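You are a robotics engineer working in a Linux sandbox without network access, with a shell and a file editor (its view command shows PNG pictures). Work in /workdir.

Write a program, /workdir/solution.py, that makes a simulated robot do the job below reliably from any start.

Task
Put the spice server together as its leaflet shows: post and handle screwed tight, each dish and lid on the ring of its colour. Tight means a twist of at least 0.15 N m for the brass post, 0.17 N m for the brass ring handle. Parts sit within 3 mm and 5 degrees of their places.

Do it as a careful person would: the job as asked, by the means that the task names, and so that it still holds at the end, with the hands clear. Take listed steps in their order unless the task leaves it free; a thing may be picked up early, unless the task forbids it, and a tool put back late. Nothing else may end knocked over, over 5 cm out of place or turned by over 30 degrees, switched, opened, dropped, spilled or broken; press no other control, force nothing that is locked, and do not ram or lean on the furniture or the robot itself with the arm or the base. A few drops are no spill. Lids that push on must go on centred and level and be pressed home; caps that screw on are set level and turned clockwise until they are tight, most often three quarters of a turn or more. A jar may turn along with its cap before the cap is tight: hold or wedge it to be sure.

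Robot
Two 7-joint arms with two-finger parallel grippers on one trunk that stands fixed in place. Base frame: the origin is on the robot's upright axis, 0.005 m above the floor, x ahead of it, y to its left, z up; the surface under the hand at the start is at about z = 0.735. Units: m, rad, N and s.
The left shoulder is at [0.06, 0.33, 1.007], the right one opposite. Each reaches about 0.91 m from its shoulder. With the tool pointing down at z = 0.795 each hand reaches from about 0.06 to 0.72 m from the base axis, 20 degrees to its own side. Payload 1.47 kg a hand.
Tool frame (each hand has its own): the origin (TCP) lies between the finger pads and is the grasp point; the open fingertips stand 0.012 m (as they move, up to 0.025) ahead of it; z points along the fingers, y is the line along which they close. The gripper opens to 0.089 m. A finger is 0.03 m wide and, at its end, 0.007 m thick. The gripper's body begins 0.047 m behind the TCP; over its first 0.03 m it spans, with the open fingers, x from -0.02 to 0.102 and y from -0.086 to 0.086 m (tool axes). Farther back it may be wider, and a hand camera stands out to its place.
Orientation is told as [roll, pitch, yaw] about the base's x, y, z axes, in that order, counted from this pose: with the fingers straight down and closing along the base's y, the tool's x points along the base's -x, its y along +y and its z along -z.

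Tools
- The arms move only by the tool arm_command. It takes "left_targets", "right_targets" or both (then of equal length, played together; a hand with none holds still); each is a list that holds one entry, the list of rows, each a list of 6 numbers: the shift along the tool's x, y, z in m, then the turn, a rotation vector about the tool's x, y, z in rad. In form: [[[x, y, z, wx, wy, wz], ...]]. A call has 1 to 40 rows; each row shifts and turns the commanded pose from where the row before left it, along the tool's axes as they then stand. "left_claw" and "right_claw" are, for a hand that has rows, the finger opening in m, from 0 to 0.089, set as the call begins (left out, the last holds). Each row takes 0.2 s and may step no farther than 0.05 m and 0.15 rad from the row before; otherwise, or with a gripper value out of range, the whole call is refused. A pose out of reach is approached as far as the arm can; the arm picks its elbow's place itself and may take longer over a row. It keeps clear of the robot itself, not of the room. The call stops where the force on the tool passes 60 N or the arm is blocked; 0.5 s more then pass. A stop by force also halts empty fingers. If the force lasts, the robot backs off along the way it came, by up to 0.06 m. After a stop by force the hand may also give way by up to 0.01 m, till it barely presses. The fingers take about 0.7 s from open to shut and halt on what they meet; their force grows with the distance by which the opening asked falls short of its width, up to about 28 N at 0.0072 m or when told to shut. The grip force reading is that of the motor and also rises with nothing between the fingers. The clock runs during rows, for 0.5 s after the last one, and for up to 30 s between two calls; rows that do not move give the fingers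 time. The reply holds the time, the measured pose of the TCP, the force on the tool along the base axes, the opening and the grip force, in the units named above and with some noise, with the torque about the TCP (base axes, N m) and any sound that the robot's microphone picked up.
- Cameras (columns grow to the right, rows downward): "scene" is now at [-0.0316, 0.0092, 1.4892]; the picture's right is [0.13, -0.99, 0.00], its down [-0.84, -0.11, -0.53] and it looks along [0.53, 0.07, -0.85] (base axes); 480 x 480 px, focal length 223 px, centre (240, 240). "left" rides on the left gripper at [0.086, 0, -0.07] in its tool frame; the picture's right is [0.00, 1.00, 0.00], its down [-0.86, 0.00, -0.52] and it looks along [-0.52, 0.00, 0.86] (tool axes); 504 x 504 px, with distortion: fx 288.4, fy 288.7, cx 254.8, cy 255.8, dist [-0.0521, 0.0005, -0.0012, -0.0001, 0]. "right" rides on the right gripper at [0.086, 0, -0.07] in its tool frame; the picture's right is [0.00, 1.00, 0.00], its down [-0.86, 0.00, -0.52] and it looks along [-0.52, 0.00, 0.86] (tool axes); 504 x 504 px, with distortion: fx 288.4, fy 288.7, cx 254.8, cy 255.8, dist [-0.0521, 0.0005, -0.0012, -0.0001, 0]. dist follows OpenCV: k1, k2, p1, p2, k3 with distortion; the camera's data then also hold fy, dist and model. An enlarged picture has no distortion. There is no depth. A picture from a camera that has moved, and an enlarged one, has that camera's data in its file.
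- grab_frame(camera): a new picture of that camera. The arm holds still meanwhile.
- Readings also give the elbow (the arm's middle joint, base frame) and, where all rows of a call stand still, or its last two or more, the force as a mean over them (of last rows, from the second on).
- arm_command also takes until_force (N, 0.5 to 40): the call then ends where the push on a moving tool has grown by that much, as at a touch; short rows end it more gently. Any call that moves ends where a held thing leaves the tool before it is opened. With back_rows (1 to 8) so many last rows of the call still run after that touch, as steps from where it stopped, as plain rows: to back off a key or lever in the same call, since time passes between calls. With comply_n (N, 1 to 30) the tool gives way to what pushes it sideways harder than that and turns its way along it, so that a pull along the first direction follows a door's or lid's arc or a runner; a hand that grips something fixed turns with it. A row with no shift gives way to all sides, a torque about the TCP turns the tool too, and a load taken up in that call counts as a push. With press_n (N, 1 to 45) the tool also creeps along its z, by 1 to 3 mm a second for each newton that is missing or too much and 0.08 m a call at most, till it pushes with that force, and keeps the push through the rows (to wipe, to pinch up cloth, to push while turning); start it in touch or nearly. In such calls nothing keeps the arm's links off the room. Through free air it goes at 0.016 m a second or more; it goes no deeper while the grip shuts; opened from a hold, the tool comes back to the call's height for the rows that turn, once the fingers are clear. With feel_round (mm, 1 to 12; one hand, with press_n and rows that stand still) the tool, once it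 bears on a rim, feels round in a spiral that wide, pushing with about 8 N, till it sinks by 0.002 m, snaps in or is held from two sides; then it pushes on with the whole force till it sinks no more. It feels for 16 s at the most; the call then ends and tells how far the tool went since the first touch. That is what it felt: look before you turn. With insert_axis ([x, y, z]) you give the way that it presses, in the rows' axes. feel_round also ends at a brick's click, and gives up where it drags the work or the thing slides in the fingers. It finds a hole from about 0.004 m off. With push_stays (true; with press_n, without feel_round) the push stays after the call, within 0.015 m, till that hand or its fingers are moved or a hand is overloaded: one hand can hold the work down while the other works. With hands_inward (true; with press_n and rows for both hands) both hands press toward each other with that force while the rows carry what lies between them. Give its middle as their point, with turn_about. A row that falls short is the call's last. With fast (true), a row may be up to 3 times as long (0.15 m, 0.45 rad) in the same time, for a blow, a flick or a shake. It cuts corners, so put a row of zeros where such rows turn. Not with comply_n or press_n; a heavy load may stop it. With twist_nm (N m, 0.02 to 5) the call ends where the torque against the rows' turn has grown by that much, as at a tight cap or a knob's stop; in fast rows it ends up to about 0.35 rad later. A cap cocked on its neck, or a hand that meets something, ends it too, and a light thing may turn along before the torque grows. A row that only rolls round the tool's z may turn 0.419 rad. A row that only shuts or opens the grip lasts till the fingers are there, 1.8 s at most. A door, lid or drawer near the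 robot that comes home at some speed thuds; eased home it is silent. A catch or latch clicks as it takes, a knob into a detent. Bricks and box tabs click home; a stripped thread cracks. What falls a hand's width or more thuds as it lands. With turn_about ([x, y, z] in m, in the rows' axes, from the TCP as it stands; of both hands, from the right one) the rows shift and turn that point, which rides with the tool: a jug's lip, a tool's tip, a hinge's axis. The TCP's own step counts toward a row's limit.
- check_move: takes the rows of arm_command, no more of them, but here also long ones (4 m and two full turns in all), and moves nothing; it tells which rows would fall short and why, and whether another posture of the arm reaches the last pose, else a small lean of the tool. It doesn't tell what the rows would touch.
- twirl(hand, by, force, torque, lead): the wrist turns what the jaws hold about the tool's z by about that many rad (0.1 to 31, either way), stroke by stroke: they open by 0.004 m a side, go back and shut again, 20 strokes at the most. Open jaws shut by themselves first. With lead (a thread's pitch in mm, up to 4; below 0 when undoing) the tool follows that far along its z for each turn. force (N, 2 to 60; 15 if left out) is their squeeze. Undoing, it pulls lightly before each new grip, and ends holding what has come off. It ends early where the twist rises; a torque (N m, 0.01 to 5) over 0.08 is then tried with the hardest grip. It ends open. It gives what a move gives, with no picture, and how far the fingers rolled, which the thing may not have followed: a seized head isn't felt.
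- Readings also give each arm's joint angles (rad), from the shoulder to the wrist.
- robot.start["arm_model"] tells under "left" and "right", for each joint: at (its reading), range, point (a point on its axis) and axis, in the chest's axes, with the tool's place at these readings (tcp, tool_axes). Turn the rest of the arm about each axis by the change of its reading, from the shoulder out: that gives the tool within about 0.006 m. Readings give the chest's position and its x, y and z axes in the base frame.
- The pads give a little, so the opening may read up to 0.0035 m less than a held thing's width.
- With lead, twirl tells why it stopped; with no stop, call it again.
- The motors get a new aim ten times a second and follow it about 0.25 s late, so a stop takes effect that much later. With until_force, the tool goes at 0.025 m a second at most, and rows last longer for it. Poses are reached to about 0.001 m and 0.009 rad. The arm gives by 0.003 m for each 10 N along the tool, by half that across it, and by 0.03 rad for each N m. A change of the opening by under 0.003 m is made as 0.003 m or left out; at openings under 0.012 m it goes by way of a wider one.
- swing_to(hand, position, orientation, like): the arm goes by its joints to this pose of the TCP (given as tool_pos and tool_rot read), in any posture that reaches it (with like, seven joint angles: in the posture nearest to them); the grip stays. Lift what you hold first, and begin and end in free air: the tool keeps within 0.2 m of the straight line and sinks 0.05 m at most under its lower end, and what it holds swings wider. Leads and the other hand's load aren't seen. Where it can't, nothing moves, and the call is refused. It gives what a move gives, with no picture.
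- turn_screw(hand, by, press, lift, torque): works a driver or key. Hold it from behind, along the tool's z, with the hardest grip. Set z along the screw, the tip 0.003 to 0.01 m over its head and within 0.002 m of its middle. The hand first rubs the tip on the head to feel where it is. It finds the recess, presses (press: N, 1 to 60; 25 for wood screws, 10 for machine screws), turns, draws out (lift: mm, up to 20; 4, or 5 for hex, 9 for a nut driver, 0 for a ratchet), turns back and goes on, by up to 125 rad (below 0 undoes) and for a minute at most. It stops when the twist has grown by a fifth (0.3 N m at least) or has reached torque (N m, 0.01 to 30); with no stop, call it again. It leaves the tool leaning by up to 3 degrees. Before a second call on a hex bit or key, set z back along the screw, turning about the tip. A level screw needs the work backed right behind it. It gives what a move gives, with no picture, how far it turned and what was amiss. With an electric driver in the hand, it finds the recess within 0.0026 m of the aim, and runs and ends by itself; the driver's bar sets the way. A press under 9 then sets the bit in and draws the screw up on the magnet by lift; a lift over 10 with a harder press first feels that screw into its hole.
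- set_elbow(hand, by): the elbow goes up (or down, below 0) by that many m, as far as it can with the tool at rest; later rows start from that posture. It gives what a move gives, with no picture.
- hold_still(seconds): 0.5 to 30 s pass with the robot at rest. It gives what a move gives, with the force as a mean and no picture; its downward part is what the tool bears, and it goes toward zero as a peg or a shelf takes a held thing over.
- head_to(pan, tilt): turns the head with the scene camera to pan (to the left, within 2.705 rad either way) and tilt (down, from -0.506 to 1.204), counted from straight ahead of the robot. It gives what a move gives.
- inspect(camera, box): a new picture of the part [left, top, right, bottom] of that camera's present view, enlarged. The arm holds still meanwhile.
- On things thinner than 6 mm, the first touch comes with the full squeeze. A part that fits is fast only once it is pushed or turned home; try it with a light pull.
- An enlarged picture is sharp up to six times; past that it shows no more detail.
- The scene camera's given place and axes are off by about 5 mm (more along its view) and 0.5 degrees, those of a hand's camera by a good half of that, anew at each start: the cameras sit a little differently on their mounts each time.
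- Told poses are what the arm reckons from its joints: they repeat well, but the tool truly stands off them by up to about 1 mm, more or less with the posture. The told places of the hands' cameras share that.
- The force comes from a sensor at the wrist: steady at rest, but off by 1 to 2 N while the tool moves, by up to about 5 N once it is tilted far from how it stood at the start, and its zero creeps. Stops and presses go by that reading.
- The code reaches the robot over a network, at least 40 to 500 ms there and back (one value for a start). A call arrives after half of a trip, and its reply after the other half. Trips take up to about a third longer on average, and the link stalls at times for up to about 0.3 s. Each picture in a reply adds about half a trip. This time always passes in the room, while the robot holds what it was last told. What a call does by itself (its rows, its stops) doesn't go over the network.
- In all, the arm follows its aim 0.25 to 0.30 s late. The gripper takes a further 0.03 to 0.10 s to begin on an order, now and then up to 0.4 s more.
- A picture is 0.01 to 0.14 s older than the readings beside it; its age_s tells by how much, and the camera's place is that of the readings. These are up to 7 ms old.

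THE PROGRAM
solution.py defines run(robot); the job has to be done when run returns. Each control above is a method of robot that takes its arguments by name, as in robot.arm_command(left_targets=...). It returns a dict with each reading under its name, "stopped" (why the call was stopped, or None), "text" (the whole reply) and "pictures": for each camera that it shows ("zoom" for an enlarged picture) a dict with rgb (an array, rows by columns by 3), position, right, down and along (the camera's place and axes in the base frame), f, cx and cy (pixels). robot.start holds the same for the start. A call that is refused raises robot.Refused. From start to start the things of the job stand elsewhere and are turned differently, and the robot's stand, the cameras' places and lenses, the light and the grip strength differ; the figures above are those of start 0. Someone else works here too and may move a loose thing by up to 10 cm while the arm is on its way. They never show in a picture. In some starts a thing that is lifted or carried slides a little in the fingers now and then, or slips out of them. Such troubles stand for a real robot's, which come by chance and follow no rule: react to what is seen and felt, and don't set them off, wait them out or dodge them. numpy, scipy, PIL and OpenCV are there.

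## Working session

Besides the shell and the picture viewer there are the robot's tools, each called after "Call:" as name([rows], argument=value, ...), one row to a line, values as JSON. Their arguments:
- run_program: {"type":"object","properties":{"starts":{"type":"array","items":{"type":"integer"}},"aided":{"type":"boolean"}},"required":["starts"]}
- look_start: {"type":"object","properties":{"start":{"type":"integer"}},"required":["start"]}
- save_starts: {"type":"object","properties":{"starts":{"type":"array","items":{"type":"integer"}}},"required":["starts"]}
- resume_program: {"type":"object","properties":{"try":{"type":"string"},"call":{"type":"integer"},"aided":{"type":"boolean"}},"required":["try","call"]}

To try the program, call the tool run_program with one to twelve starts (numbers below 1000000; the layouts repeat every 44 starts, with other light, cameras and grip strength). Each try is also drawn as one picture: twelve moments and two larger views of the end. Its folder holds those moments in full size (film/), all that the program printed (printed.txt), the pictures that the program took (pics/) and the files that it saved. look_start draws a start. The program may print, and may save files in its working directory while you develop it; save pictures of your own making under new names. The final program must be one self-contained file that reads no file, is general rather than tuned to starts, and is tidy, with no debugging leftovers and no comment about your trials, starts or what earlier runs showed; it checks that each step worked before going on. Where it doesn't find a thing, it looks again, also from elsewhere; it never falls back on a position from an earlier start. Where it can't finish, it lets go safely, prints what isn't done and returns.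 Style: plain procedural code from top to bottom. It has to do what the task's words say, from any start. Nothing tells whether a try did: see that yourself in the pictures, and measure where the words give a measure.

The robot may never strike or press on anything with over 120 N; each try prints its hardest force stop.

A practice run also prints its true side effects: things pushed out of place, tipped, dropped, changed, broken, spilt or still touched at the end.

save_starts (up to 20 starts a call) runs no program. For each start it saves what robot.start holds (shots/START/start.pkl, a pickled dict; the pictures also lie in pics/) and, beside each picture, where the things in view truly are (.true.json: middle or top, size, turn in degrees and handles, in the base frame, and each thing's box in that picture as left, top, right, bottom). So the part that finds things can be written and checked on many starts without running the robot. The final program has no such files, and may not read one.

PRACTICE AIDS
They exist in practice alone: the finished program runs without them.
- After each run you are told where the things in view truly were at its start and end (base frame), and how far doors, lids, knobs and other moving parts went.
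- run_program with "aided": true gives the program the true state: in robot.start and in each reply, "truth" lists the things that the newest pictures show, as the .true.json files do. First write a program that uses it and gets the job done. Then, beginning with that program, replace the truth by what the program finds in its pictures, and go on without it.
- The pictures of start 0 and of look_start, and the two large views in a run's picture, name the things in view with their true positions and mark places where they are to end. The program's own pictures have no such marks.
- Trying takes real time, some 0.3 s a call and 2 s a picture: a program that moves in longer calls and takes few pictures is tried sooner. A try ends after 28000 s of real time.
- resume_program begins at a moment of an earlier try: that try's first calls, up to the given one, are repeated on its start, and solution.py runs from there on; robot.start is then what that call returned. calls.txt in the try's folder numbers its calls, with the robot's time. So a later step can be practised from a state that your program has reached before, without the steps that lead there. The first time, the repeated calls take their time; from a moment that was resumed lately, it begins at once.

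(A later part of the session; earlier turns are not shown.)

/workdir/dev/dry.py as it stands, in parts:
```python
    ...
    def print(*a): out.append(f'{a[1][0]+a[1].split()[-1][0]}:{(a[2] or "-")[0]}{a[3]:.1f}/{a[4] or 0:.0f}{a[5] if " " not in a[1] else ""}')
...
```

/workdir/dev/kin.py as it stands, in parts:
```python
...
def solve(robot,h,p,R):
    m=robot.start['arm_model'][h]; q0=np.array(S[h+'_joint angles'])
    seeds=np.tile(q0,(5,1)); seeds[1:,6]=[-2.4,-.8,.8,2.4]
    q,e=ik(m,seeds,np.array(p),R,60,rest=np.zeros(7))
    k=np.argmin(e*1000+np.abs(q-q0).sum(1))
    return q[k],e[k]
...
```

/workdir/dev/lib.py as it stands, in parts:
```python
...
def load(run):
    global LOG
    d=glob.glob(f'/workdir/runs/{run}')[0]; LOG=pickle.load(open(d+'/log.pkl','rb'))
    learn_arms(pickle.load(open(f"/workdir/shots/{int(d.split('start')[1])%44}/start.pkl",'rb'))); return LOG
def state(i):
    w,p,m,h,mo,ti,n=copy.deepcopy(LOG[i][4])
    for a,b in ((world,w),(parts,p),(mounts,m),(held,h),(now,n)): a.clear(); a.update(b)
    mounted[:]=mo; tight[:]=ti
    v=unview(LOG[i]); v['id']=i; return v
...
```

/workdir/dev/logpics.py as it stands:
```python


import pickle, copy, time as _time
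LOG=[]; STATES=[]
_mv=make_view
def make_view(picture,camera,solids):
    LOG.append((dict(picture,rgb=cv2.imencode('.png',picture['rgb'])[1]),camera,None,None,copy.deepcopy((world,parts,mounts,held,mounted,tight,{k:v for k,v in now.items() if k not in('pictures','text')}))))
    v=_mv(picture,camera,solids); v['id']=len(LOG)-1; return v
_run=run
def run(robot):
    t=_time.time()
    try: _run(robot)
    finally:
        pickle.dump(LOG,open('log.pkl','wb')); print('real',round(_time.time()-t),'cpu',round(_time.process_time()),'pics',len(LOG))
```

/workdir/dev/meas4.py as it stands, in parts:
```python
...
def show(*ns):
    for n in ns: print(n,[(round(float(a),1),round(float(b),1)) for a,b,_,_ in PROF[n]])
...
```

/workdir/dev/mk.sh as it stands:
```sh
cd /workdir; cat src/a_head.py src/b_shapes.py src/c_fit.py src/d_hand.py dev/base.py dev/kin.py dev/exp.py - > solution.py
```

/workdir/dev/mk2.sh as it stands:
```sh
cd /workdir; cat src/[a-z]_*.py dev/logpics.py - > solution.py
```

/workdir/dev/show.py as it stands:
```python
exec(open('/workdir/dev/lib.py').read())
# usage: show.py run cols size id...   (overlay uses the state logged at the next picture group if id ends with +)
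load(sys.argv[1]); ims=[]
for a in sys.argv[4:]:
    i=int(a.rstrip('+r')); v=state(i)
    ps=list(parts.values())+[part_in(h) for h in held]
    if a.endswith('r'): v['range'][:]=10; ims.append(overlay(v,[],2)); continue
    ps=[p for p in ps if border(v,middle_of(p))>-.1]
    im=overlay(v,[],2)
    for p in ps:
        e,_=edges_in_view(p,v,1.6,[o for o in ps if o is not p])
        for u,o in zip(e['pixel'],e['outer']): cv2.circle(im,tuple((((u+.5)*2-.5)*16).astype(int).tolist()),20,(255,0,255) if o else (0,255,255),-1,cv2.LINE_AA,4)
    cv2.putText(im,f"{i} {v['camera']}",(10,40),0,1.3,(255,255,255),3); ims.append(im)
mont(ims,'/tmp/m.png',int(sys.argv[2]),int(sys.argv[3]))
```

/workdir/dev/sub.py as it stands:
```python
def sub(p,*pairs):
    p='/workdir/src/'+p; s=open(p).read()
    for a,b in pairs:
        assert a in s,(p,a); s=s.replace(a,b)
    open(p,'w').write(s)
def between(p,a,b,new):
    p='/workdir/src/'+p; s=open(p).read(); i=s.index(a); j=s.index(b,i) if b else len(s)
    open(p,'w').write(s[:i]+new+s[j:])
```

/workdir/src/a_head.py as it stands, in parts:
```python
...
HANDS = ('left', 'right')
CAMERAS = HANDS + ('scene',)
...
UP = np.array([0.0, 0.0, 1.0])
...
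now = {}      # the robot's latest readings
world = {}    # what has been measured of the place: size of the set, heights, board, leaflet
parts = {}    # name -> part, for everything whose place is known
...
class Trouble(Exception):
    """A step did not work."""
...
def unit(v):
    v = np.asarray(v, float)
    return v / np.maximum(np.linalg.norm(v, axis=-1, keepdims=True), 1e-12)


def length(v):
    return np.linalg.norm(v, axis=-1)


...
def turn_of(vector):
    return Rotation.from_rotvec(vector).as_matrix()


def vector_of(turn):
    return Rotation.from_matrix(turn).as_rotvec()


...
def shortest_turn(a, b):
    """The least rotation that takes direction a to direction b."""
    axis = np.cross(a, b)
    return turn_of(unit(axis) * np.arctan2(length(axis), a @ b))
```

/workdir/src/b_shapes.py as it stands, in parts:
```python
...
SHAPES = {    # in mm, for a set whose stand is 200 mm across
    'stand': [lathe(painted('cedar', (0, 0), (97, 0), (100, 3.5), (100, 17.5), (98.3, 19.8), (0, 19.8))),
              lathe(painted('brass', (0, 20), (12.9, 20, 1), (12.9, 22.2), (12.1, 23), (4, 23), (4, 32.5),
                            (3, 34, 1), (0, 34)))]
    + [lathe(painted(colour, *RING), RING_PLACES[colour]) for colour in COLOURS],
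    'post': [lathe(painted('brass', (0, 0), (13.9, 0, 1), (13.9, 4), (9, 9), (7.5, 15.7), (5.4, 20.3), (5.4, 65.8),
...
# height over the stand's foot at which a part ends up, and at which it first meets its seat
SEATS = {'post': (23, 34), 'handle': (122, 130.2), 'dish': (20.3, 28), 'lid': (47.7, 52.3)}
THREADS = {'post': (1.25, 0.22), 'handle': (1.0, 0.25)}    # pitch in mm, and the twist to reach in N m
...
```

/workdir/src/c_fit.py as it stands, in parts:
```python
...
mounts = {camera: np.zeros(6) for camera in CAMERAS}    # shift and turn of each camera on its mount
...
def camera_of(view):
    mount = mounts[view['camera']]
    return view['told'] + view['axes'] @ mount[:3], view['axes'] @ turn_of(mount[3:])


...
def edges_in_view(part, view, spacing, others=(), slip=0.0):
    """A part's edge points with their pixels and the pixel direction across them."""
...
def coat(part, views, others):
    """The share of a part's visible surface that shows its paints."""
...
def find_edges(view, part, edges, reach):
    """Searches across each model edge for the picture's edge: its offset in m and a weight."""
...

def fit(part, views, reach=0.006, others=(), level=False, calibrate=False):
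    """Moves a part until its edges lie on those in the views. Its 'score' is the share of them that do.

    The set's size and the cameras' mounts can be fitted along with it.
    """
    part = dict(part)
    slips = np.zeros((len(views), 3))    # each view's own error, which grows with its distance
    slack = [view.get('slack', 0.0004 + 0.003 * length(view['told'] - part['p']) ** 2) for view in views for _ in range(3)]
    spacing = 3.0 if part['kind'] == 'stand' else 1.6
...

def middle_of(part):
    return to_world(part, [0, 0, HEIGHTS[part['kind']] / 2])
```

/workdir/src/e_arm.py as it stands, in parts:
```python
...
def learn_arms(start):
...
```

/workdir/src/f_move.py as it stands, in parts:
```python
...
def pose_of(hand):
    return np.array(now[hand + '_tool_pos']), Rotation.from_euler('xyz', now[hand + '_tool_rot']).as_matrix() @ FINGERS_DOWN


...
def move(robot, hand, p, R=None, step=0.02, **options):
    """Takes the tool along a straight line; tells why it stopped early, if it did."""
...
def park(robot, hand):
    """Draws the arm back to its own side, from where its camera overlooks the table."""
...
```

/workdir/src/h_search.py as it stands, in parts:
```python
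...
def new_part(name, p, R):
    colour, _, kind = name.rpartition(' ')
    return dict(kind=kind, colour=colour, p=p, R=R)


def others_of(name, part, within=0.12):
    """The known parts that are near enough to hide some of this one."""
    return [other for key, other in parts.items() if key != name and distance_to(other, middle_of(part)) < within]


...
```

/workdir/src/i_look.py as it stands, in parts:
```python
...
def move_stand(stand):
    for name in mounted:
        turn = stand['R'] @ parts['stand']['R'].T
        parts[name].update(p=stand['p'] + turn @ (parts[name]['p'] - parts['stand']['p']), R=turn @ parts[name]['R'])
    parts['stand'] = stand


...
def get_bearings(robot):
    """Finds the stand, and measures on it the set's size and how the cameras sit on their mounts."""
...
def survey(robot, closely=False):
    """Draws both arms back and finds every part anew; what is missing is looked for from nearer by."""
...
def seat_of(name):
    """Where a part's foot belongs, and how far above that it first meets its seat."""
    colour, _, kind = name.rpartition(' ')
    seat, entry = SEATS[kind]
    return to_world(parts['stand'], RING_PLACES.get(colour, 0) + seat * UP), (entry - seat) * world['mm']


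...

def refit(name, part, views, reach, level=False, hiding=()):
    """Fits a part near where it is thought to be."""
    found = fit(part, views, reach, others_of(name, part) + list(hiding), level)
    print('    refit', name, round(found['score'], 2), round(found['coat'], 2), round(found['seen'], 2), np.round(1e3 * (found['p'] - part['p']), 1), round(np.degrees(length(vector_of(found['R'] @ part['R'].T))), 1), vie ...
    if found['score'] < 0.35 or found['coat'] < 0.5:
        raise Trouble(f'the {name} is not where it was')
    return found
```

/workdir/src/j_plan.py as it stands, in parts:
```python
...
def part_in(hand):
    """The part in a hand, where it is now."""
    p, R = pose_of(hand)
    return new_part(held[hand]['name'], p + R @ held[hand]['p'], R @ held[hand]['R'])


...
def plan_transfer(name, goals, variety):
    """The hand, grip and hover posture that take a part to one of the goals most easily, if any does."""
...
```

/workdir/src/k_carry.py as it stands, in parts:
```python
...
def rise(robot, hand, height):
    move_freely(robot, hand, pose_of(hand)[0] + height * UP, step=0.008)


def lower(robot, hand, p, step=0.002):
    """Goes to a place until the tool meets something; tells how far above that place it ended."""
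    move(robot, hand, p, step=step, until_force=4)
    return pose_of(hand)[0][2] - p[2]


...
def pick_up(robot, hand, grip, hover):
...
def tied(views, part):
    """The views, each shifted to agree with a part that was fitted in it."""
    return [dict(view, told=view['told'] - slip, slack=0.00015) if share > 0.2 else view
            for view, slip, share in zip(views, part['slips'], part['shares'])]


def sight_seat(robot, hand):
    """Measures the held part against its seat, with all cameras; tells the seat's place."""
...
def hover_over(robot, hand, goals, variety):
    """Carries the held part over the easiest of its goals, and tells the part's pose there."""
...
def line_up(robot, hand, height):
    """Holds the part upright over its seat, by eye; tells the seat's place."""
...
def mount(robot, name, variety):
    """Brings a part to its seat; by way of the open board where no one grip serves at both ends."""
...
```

View /tmp/m.png

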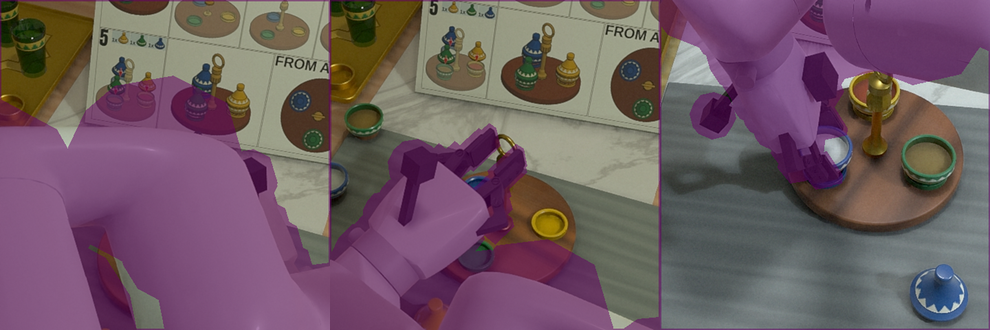

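```bash
cd /workdir
python3 - <<'E'
exec(open('dev/sub.py').read())
between('c_fit.py','def fit(part','def middle_of','''def slack_of(view, point):
    """The ways in which a view may be off at a point, scaled by how far: most along its line of sight."""
    sight = point - view['told']
    across = view.get('slack', 0.0004 + 0.003 * length(sight) ** 2)
    return across * np.eye(3) + 0.005 * np.outer(sight, unit(sight))


def fit(part, views, reach=0.006, others=(), standing=False, calibrate=False):
    """Moves a part until its edges lie on those in the views; a standing one only slides and turns.

    The share of its outline that does so is its 'score', that of all its edges its 'match'.
    The set's size and height and the cameras' mounts can be fitted along with it.
    """
    part = dict(part)
    slacks = np.array([slack_of(view, part['p']) for view in views])
    errors = np.zeros((len(views), 3, 1))
    spacing = 3.0 if part['kind'] == 'stand' else 1.6
    freedom = [0.01, 0.01, 0.01 * (calibrate or not standing), 0.1 * (not standing), 0.1 * (not standing), 0.1,
               *np.multiply(calibrate, [0.03] + [0.003, 0.003, 0.005, 0.006, 0.006, 0.006] * 3), *[1] * errors.size]
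    stiffness = np.maximum(freedom, 1e-8) ** -2.0
    for _ in range(30):
        pivot, slips = middle_of(part), (slacks @ errors)[..., 0]
        rows, offsets, weights, matches, shares = [], [], [], [], np.zeros((len(views), 2))
        for k, view in enumerate(views):
            edges, total = edges_in_view(part, view, spacing, others, slips[k])
            if edges['outer'].sum() < min(0.2 * total, 25):
                continue
            offset, weight = find_edges(view, part, edges, reach)
            blur = 0.0002 + 0.4 / edges['density']
            matches.append((abs(offset) < 1.6 * blur) * np.minimum(1, weight / 0.25))
            shares[k] = matches[-1][edges['outer']].sum() / total, edges['outer'].sum() / total
            place, axes = camera_of(view)
            gradient, arm = edges['gradient'], edges['at'] - pivot
            row = np.zeros((len(offset), len(freedom)))
            row[:, :7] = np.column_stack([gradient, np.cross(arm, gradient), np.sum(arm * gradient, 1)])
            i = 7 + 6 * CAMERAS.index(view['camera'])
            row[:, i:i + 6] = -np.hstack([gradient @ axes, np.cross(edges['at'] - place, gradient) @ axes])
            row[:, 25 + 3 * k:28 + 3 * k] = gradient @ slacks[k]
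            rows.append(row)
            offsets.append(offset)
            weights.append(weight * (edges['outer'] | (reach < 0.0025)) / (2.5 * blur) ** 2)
        if not rows:
            return dict(part, score=0.0, match=0.0, coat=0.0, seen=0.0, slips=slips, shares=shares[:, 0])
        rows, offsets, weights = map(np.concatenate, (rows, offsets, weights))
        present = np.concatenate([np.zeros(7), *(calibrate * mounts[camera] for camera in CAMERAS), errors.ravel()])
        change = np.zeros(len(present))
        for width in (0.8, 0.5, 0.35, 0.3):
            trust = weights / (1 + ((offsets - rows @ change) / (width * max(reach, 0.0013))) ** 2) ** 2
            change = np.linalg.solve((rows.T * trust) @ rows + np.diag(stiffness),
                                     (rows.T * trust) @ offsets - stiffness * present)
        turn = turn_of(change[3:6])
        if len(SHAPES[part['kind']]) == 1:
            turn = shortest_turn(part['R'][:, 2], turn @ part['R'][:, 2])
        part['p'] = pivot + change[:3] + turn @ (part['p'] - pivot) * (1 + change[6])
        part['R'] = turn @ part['R']
        errors += change[25:].reshape(errors.shape)
        if calibrate:
            world['mm'] *= 1 + change[6]
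            for camera, shift in zip(CAMERAS, change[7:25].reshape(3, 6)):
                mounts[camera] += shift
        settled = abs(rows @ change).max() < 0.15 * reach
        if settled and reach <= 0.001:
            break
        reach = max(0.001, reach * (0.6 if settled else 0.9))
    good, seen = np.sum(shares, 0)
    return dict(part, score=good / seen, match=np.concatenate(matches).mean(), coat=coat(part, views, others),
                seen=seen, slips=(slacks @ errors)[..., 0], shares=shares[:, 0])


''')
between('i_look.py','def refit',None,'''def refit(name, part, views, reach, standing=False, hiding=()):
    """Fits a part where it is thought to be, else within reach of there."""
    others = others_of(name, part) + list(hiding)
    found = fit(part, views, 0.002, others, standing)
    if found['match'] < 0.9:
        found = max(found, fit(part, views, reach, others, standing), key=lambda one: one['match'])
    print('    refit', name, *np.round([found[k] for k in ('score', 'match', 'coat', 'seen')], 2), np.round(1e3 * (found['p'] - part['p']), 1), round(np.degrees(length(vector_of(found['R'] @ part['R'].T))), 1), views[-1]['id'])
    if found['score'] < 0.35 or found['coat'] < 0.5:
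        raise Trouble(f'the {name} is not where it was')
    return found


''')
sub('b_shapes.py',("'dish': (20.3, 28), 'lid': (47.7, 52.3)","'dish': (20.2, 28), 'lid': (47.6, 52.2)"))
E
cat > /tmp/a.py <<'E'
exec(open('/workdir/dev/lib.py').read())
load('021_start17')
for i,n in ((58,'yellow dish'),(59,'yellow dish'),(69,'green dish'),(70,'green dish'),(80,'blue dish'),(81,'blue dish')):
    v=state(i); p=new_part(n,seat_of(n)[0],np.eye(3)); refit(n,p,[v],.005)
for i in (85,88,92,95,99,102):
    views=[state(j) for j in (i,i+1,i+2)]; part=part_in('right'); name='yellow lid'; base='yellow dish'
    parts['stand']['p'][2]=world['level']
    move_stand(refit('stand', parts['stand'], views, 0.005, True, [part])); views=tied(views,parts['stand'])
    parts[base] = refit(base, dict(parts[base], p=seat_of(base)[0], R=np.eye(3)), views, 0.003, True, [part]); print(parts[base]['slips'].ravel()*1e3,parts[base]['shares'])
    views=tied(views,parts[base]); f=refit(name,part,views,.006); print(f['slips'].ravel()*1e3, 'off',(f['p']-parts[base]['p'])*1e3)
print(pose_of('right')[1])
E
python3 /tmp/a.py
```

```text
    refit yellow dish 0.74 0.87 0.93 0.62 [-0.5 -0.1 -1.1] 0.2 58
    refit yellow dish 0.9 0.94 0.96 1.0 [-1.2  0.3 -0. ] 1.1 59
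    refit green dish 0.7 0.86 0.65 0.43 [-0.2  0.  -0.1] 0.2 69
    refit green dish 0.86 0.94 0.82 0.82 [-0.7 -0.4  0.5] 0.1 70
    refit blue dish 0.78 0.9 0.75 0.42 [ 0.3 -2.1 -0.9] 0.7 80
    refit blue dish 0.85 0.91 0.86 0.83 [0.3 0.1 0. ] 0.2 81
    refit stand 0.79 0.75 0.89 0.92 [-0.1 -0.3  0. ] 0.0 87
    refit yellow dish 0.74 0.86 0.88 2.13 [-0.8  0.5 -0. ] 0.0 87
[ 0.52 -0.51 -0.63  0.21 -0.13 -0.4   0.32 -0.04 -0.4 ] [0.6  0.57 0.41]
    refit yellow lid 0.73 0.81 0.83 1.89 [0.1 0.4 0.3] 0.0 87
[-0.1   0.18  0.1  -0.07 -0.01 -0.05  0.42  0.   -0.39] off [ 0.63  0.21 89.23]
    refit stand 0.73 0.73 0.88 1.17 [ 0.  -0.8  0. ] 0.1 90
    refit yellow dish 0.56 0.77 0.66 1.33 [-0.8  0.5 -0. ] 0.0 90
[-0.14  0.15  0.06  0.76 -0.89  0.58 -0.19  0.    0.18] [0.25 0.31 0.19]
    refit yellow lid 0.75 0.82 0.82 1.75 [-0.7  0.  -0.2] 0.0 90
[ 0.65 -0.63 -0.57 -0.3   0.44 -0.59 -0.11 -0.01  0.11] off [-0.74  0.08 39.31]
    refit stand 0.74 0.74 0.88 1.21 [ 0.1 -0.8  0. ] 0.0 94
    refit yellow dish 0.6 0.78 0.71 1.37 [-0.8  0.4 -0. ] 0.0 94
[-0.12  0.14  0.04  0.66 -0.59  0.4  -0.35 -0.01  0.38] [0.28 0.31 0.24]
    refit yellow lid 0.78 0.83 0.82 1.76 [-2.4  2.   1.6] 11.3 94
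[ 0.36 -0.34 -0.3  -0.2   0.28 -0.42 -0.09 -0.    0.1 ] off [ 0.2  -0.72 44.53]
    refit stand 0.75 0.75 0.88 1.16 [ 0.1 -1.   0. ] 0.0 97
    refit yellow dish 0.58 0.76 0.68 1.35 [-0.7  0.5 -0. ] 0.0 97
[-0.11  0.12  0.03  0.7  -0.77  0.52 -0.19 -0.    0.19] [0.24 0.33 0.22]
    refit yellow lid 0.75 0.81 0.82 1.74 [-0.4 -0.2 -0.1] 0.5 97
[ 0.54 -0.53 -0.47 -0.26  0.38 -0.53 -0.12 -0.01  0.13] off [-0.72  0.47 40.14]
    refit stand 0.75 0.75 0.88 1.15 [ 0.1 -0.8  0. ] 0.0 101
    refit yellow dish 0.61 0.8 0.71 1.35 [-0.7  0.5 -0. ] 0.0 101
[-0.06  0.07 -0.03  0.68 -0.75  0.48 -0.38 -0.01  0.42] [0.28 0.33 0.22]
    refit yellow lid 0.78 0.83 0.82 1.75 [-2.8  3.9  1.3] 14.8 101
[ 0.35 -0.34 -0.29 -0.2   0.29 -0.42 -0.05 -0.01  0.05] off [-0.67  0.74 42.11]
    refit stand 0.74 0.74 0.88 1.21 [ 0.1 -1.  -0. ] 0.0 104
    refit yellow dish 0.61 0.79 0.67 1.37 [-0.8  0.4 -0. ] 0.0 104
[-0.22  0.25  0.15  0.6  -0.7   0.49 -0.31 -0.01  0.34] [0.28 0.33 0.23]
    refit yellow lid 0.76 0.82 0.82 1.75 [-0.5 -0.4 -0.2] 0.6 104
[ 0.48 -0.46 -0.41 -0.31  0.46 -0.64 -0.11 -0.    0.12] off [-0.08  0.11 42.21]
[[ 0.49 -0.87 -0.1 ]
 [-0.85 -0.5   0.18]
 [-0.21 -0.   -0.98]]
```

```bash
cd /workdir && cat > dev/x_probe.py <<'E'
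def _run(robot):
    now.update(robot.start); learn_arms(robot.start)
    world.update(level=.75,mm=.001,surveyed=False)
    get_bearings(robot); survey(robot)
    col='yellow' if world['mm']>.001 else 'blue'
    mount(robot,col+' dish',0); name=col+' lid'
    for h in HANDS: park(robot,h)
    plan=plan_transfer(name,[(seat_of(name)[0],0,0)],0); pick_up(robot,*plan); hand=plan[0]
    seat,entry=seat_of(name); hover_over(robot,hand,[(seat,0,0)],0)
    for dx,dy in ((0,0),(-1,0),(1,0),(-2,0),(2,0),(-3,0),(0,1),(0,-1),(0,2),(0,-2)):
        seat=line_up(robot,hand,entry+.004)
        R=pose_of(hand)[1]; A=np.array([unit(R[:,0]*[1,1,0]),unit(R[:,1]*[1,1,0]),UP])
        for k in range(2): move(robot,hand,pose_of(hand)[0]+seat+np.array([dx,dy,0])@A/1e3+(entry+.002)*UP-part_in(hand)['p'],step=.002)
        before=A@(part_in(hand)['p']-seat)*1e3; d0=parts[col+' dish']['p']-seat_of(col+' dish')[0]
        lower(robot,hand,pose_of(hand)[0]-(before[2]/1e3-.0007)*UP,.001)
        st=bool(now['stopped']); after=A@(part_in(hand)['p']-seat)*1e3
        sight_seat(robot,hand)
        print('PROBE',dx,dy,np.round(before,1),np.round(after,1),st,'seen',np.round(A@(part_in(hand)['p']-seat)*1e3,1),'lean',np.round(np.degrees(A@part_in(hand)['R'][:,2])[:2],1),'dish',np.round(A@d0*1e3,1)[:2],np.round(A@(parts[col+' dish']['p']-seat_of(col+' dish')[0])*1e3,1)[:2],now[hand+'_contact_force'])
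        rise(robot,hand,entry+.004)
    print('\n'*1+'.'*1500)
E
sh dev/mk2.sh < dev/x_probe.py
```

```text
(no output)
```

Call:
run_program(starts=[1,17], aided=true)

```text
start 1: the program ran to its end; ended at 268 s after 247 calls; force stops 0; side effects: server lid blue is still touched; picture: runs/023_start1/film.png
truly, at the start (base frame, m): round cedar stand middle [0.535, 0.117, 0.761], turned -97.0 degrees; blue salt dish middle [0.55, 0.354, 0.76], turned -87.0 degrees; small blue cone lid middle [0.556, -0.145, 0.77], turned 20.0 degrees; green cumin dish middle [0.67, 0.344, 0.76], turned 27.0 degrees; small green cone lid middle [0.407, -0.122, 0.77], turned 138.0 degrees; yellow paprika dish middle [0.421, 0.393, 0.76], turned -129.0 degrees; small yellow cone lid middle [0.384, 0.161, 0.77], turned 50.0 degrees; brass post middle [0.408, -0.001, 0.758], turned 50.0 degrees; brass ring handle middle [0.366, 0.291, 0.753], turned 119.0 degrees; grey wooden board middle [0.493, 0.123, 0.739], turned -97.0 degrees
truly, at the end (base frame, m): round cedar stand middle [0.536, 0.117, 0.761], turned -98.0 degrees; blue salt dish middle [0.572, 0.164, 0.779], turned -104.0 degrees; small blue cone lid middle [0.571, 0.163, 0.824], turned 49.0 degrees; green cumin dish middle [0.67, 0.344, 0.76], turned 27.0 degrees; small green cone lid middle [0.407, -0.122, 0.77], turned 138.0 degrees; yellow paprika dish middle [0.421, 0.393, 0.76], turned -129.0 degrees; small yellow cone lid middle [0.384, 0.161, 0.77], turned 50.0 degrees; brass post middle [0.411, -0.003, 0.757], turned -37.0 degrees; brass ring handle middle [0.366, 0.291, 0.753], turned 119.0 degrees; grey wooden board middle [0.493, 0.123, 0.739], turned -97.0 degrees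; spice server leaflet middle [0.869, 0.091, 0.866], turned -90.0 degrees; green tea glass middle [0.874, 0.416, 0.776], turned -97.0 degrees; red napkin middle [0.717, -0.224, 0.758], its own corners [[0.775, -0.139, 0.735], [0.698, -0.192, 0.734], [0.689, -0.335, 0.734], [0.775, -0.191, 0.734]], 17% lying open
1.24 [ 0.9 -0.7  0. ] 0.0 93
    refit blue lid 0.47 0.69 0.77 1.51 [-0.   0.4  0.3] 0.4 93
PROBE 0 2 [0.8 1.8 6.3] [0.8 1.7 0.5] False seen [0.8 1.9 1.1] lean [-0.1 -0.6] dish [-0.9 -0.4] [-1.1  0.4] [-0.7, -0.1, 0.0]
    refit stand 0.82 0.83 0.9 2.07 [ 0.2 -0.3 -0. ] 0.0 96
    refit blue dish 0.58 0.67 0.68 1.38 [ 0.6 -0.4  0. ] 0.0 96
    refit blue lid 0.7 0.74 0.77 1.77 [ 0.  -0.2 -0.2] 0.4 96
   line up [0.9 0.9 0.6] 0.5
    refit stand 0.83 0.83 0.91 2.09 [-0.1  0.1 -0. ] 0.0 99
    refit blue dish 0.54 0.67 0.66 1.38 [ 0.6 -0.3 -0. ] 0.0 99
    refit blue lid 0.68 0.74 0.78 1.77 [-0.2  0.1 -0.1] 0.1 99
   line up [ 0.  -0.1  0.4] 0.3
    refit stand 0.83 0.83 0.9 2.11 [-0. -0. -0.] 0.0 102
    refit blue dish 0.54 0.55 0.62 1.2 [ 0.6 -1.4 -0. ] 0.0 102
    refit blue lid 0.51 0.72 0.76 1.46 [ 0.1 -0.   0.2] 0.5 102
PROBE 0 -2 [-0.2 -2.   5.8] [ 0.  -1.8  0.5] False seen [-0.3 -1.5  1. ] lean [ 0.5 -0.5] dish [-0.6  0.4] [-1.5 -0.2] [0.0, 0.0, -0.3]

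............................................................................................................................................................................................................................................................................................................................................................................................................................................................................................................................................................................................................................................................................................................................................................................................................................................................................................................................................................................................................................................................................................................................................................................................................................................................................................................................................................................................................................................................................................................................................................
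real 356 cpu 63 pics 103

start 17: the program ran to its end; ended at 298 s after 246 calls; force stops 0; side effects: server lid yellow is still touched; picture: runs/023_start17/film.png
truly, at the start (base frame, m): round cedar stand middle [0.542, 0.001, 0.76], turned -14.0 degrees; blue salt dish middle [0.493, 0.273, 0.759], turned -134.0 degrees; small blue cone lid middle [0.363, -0.076, 0.771], turned 177.0 degrees; green cumin dish middle [0.62, 0.194, 0.759], turned -50.0 degrees; small green cone lid middle [0.45, -0.219, 0.771], turned 93.0 degrees; yellow paprika dish middle [0.423, 0.181, 0.759], turned -35.0 degrees; small yellow cone lid middle [0.337, -0.198, 0.771], turned -138.0 degrees; brass post middle [0.338, 0.131, 0.757], turned -169.0 degrees; brass ring handle middle [0.503, 0.183, 0.751], turned 44.0 degrees; red napkin middle [0.731, -0.295, 0.755], its own corners [[0.78, -0.204, 0.732], [0.709, -0.265, 0.731], [0.716, -0.408, 0.731], [0.786, -0.256, 0.731]], 17% lying open; crank knob middle [0.602, -0.468, 0.747], turned -91.0 degrees; grey wooden board middle [0.469, 0.023, 0.736], turned -91.0 degrees; hopper cover middle [0.707, -0.465, 0.74], turned -91.0 degrees; mill drawer middle [0.603, -0.563, 0.749], turned -91.0 degrees; grinding ring middle [0.726, -0.565, 0.74], turned -91.0 degrees
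truly, at the end (base frame, m): round cedar stand middle [0.542, 0.001, 0.76], turned -14.0 degrees; blue salt dish middle [0.493, 0.273, 0.759], turned -134.0 degrees; small blue cone lid middle [0.363, -0.076, 0.771], turned 177.0 degrees; green cumin dish middle [0.62, 0.194, 0.759], turned -50.0 degrees; small green cone lid middle [0.45, -0.219, 0.771], turned 93.0 degrees; yellow paprika dish middle [0.608, 0.021, 0.781], turned -34.0 degrees; small yellow cone lid middle [0.608, 0.021, 0.831], turned -56.0 degrees; brass post middle [0.34, 0.117, 0.757], turned -80.0 degrees; brass ring handle middle [0.503, 0.183, 0.751], turned 44.0 degrees; grey wooden board middle [0.469, 0.023, 0.736], turned -91.0 degrees; spice server leaflet middle [0.835, 0.035, 0.863], turned -100.0 degrees; red napkin middle [0.731, -0.295, 0.755], its own corners [[0.78, -0.204, 0.732], [0.709, -0.265, 0.731], [0.716, -0.408, 0.731], [0.786, -0.256, 0.731]], 17% lying open; green tea glass middle [0.813, 0.355, 0.777], turned -91.0 degrees
93
    refit yellow lid 0.88 0.84 0.84 1.95 [-0.1 -0.1 -0.1] 0.1 93
   line up [ 1.   0.1 -0.3] 0.8
    refit stand 0.88 0.86 0.88 1.87 [-0.1  0.2  0. ] 0.0 96
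    refit yellow dish 0.66 0.78 0.77 1.16 [-0.7 -0.3 -0. ] 0.0 96
    refit yellow lid 0.75 0.83 0.84 1.65 [ 0.1 -0.1  0. ] 0.2 96
PROBE 0 2 [0.1 1.6 6.6] [-0.6  1.6 -0. ] False seen [-0.3  1.6  0.2] lean [-0.  -0.2] dish [-0.5 -0.5] [-0.6  0.5] [-0.1, 0.0, 0.1]
    refit stand 0.89 0.87 0.87 1.88 [-0.1 -0.2  0. ] 0.0 99
    refit yellow dish 0.69 0.83 0.67 1.24 [-0.6 -0.2  0. ] 0.0 99
    refit yellow lid 0.86 0.84 0.83 1.94 [ 0.1 -0.1 -0.1] 0.1 99
   line up [ 0.  -1.1  0.3] 0.0
    refit stand 0.87 0.85 0.88 1.83 [0.1 0.2 0. ] 0.0 102
    refit yellow dish 0.6 0.74 0.78 1.11 [-0.6  0.8 -0. ] 0.0 102
    refit yellow lid 0.78 0.84 0.84 1.66 [-0.2  0.3  0.2] 0.1 102
PROBE 0 -2 [-0.3 -2.1  7.2] [-0.  -1.6 -0. ] False seen [-0.1 -1.9  0.4] lean [-0.1 -0.1] dish [-0.6  0.4] [-0.8 -0.6] [-0.1, 0.0, -0.5]

............................................................................................................................................................................................................................................................................................................................................................................................................................................................................................................................................................................................................................................................................................................................................................................................................................................................................................................................................................................................................................................................................................................................................................................................................................................................................................................................................................................................................................................................................................................................................................
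real 387 cpu 62 pics 103
```

```bash
cd /workdir && grep -h "PROBE\|plan\|Trouble" runs/023*/printed.txt
```

```text
  plan blue dish left 0.47 0.0 (54, 68)
  plan blue lid left 1.23 0.0 (16, 30)
PROBE 0 0 [-0.5 -0.6  6.2] [-0.5 -0.2  0.8] False seen [-0.7 -0.1  1. ] lean [ 0.6 -0.2] dish [-0.2 -0.3] [-1.7  0.2] [0.2, 0.0, -0.5]
PROBE -1 0 [-1.1 -0.1  6. ] [-0.9  1.1  0.8] False seen [-1.4  0.9  1.4] lean [ 0.6 -0.2] dish [-0.8 -0.5] [-2.4  0.4] [-0.2, 0.4, -0.3]
PROBE 1 0 [ 0.6 -0.1  6.2] [1.4 0.5 0.7] False seen [1.2 0.5 1. ] lean [ 0.1 -0.8] dish [-0.9 -0.1] [-1.3 -0. ] [0.1, -0.3, -0.6]
PROBE -2 0 [-2.5  0.   6.9] [-1.5  0.3 -0.2] False seen [-2.2  0.5  0.3] lean [ 0.5 -0.4] dish [-0.7  0.1] [-2.5  0.7] [-0.9, 0.5, -0.4]
PROBE 2 0 [ 1.8 -0.   6.1] [1.8 0.1 1.1] False seen [1.4 0.3 1.5] lean [ 0.4 -0.1] dish [-1.   0.2] [-1.2  0.3] [0.0, -0.1, -0.2]
PROBE -3 0 [-3.5  0.9  6.5] [-3.6  1.   1.5] False seen [-3.3  0.7  1.7] lean [ 0.  -0.1] dish [-0.2 -0.2] [-5.   1.5] [-0.2, 1.0, 0.5]
PROBE 0 1 [0.3 1.2 6.6] [0.1 1.5 0.1] False seen [-0.2  1.2  0.3] lean [ 0.4 -0.5] dish [-0.9 -0.2] [-1.3  0. ] [-0.4, -0.4, -0.1]
PROBE 0 -1 [-0.3 -0.3  6.5] [-0.3 -0.3  1.1] False seen [-0.7 -0.2  1.1] lean [0.6 0. ] dish [-0.8 -0. ] [-1.9  0.3] [0.1, -0.2, 0.0]
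PROBE 0 2 [0.8 1.8 6.3] [0.8 1.7 0.5] False seen [0.8 1.9 1.1] lean [-0.1 -0.6] dish [-0.9 -0.4] [-1.1  0.4] [-0.7, -0.1, 0.0]
PROBE 0 -2 [-0.2 -2.   5.8] [ 0.  -1.8  0.5] False seen [-0.3 -1.5  1. ] lean [ 0.5 -0.5] dish [-0.6  0.4] [-1.5 -0.2] [0.0, 0.0, -0.3]
  plan yellow dish left 0.29 0.0 (62, 76)
  plan yellow lid right 0.2 13.0 (19, 33)
PROBE 0 0 [ 0.1 -0.2  7. ] [ 0.5 -0.   0.4] False seen [1.  0.4 0.2] lean [-0.  -0.2] dish [-0.2  0.3] [-0.3  0.2] [-0.3, 0.1, -0.3]
PROBE -1 0 [-0.8 -0.1  6.8] [-0.9  0.2  1. ] False seen [-1.   0.1  1.2] lean [-0.4  0. ] dish [-0.3  0.2] [-0.9  0.4] [-0.3, 0.1, -0.3]
PROBE 1 0 [0.9 0.1 7.6] [1.2 0.4 0.1] False seen [1.6 0.6 0.4] lean [-0.1 -0.2] dish [-0.9  0.2] [-0.5  0.1] [-0.6, 0.1, -0.8]
PROBE -2 0 [-2.3  0.   7.3] [-1.6 -0.2  0.9] False seen [-1.8  0.   1. ] lean [ 0.  -0.1] dish [-0.4  0.1] [-1.5  0. ] [0.2, -0.1, -0.5]
PROBE 2 0 [2.4 0.3 7. ] [ 1.7 -0.4  0.5] False seen [ 1.8 -0.2  1. ] lean [-0.1 -0.2] dish [-1.1 -0.2] [-0.3 -0.5] [-0.3, 0.1, -0.5]
PROBE -3 0 [-2.9 -0.1  6.6] [-2.3  0.3  0.8] False seen [-2.7 -0.   1.2] lean [-0.  -0.3] dish [-0.3 -0.4] [-1.4 -0.3] [0.5, 0.0, -0.5]
PROBE 0 1 [0.2 1.4 7.1] [-0.2  1.3  0.1] False seen [-0.2  1.2  0.7] lean [ 0.  -0.3] dish [-1.1 -0.4] [-1.2 -0.2] [-0.2, 0.0, -0.5]
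PROBE 0 -1 [ 1.2 -0.5  7.7] [ 1.1 -0.5 -0.5] False seen [ 1.2 -0.9  0. ] lean [-0.9 -0.1] dish [-1.  -0.1] [-0.5 -0.5] [-0.1, -0.1, -0.1]
PROBE 0 2 [0.1 1.6 6.6] [-0.6  1.6 -0. ] False seen [-0.3  1.6  0.2] lean [-0.  -0.2] dish [-0.5 -0.5] [-0.6  0.5] [-0.1, 0.0, 0.1]
PROBE 0 -2 [-0.3 -2.1  7.2] [-0.  -1.6 -0. ] False seen [-0.1 -1.9  0.4] lean [-0.1 -0.1] dish [-0.6  0.4] [-0.8 -0.6] [-0.1, 0.0, -0.5]
```

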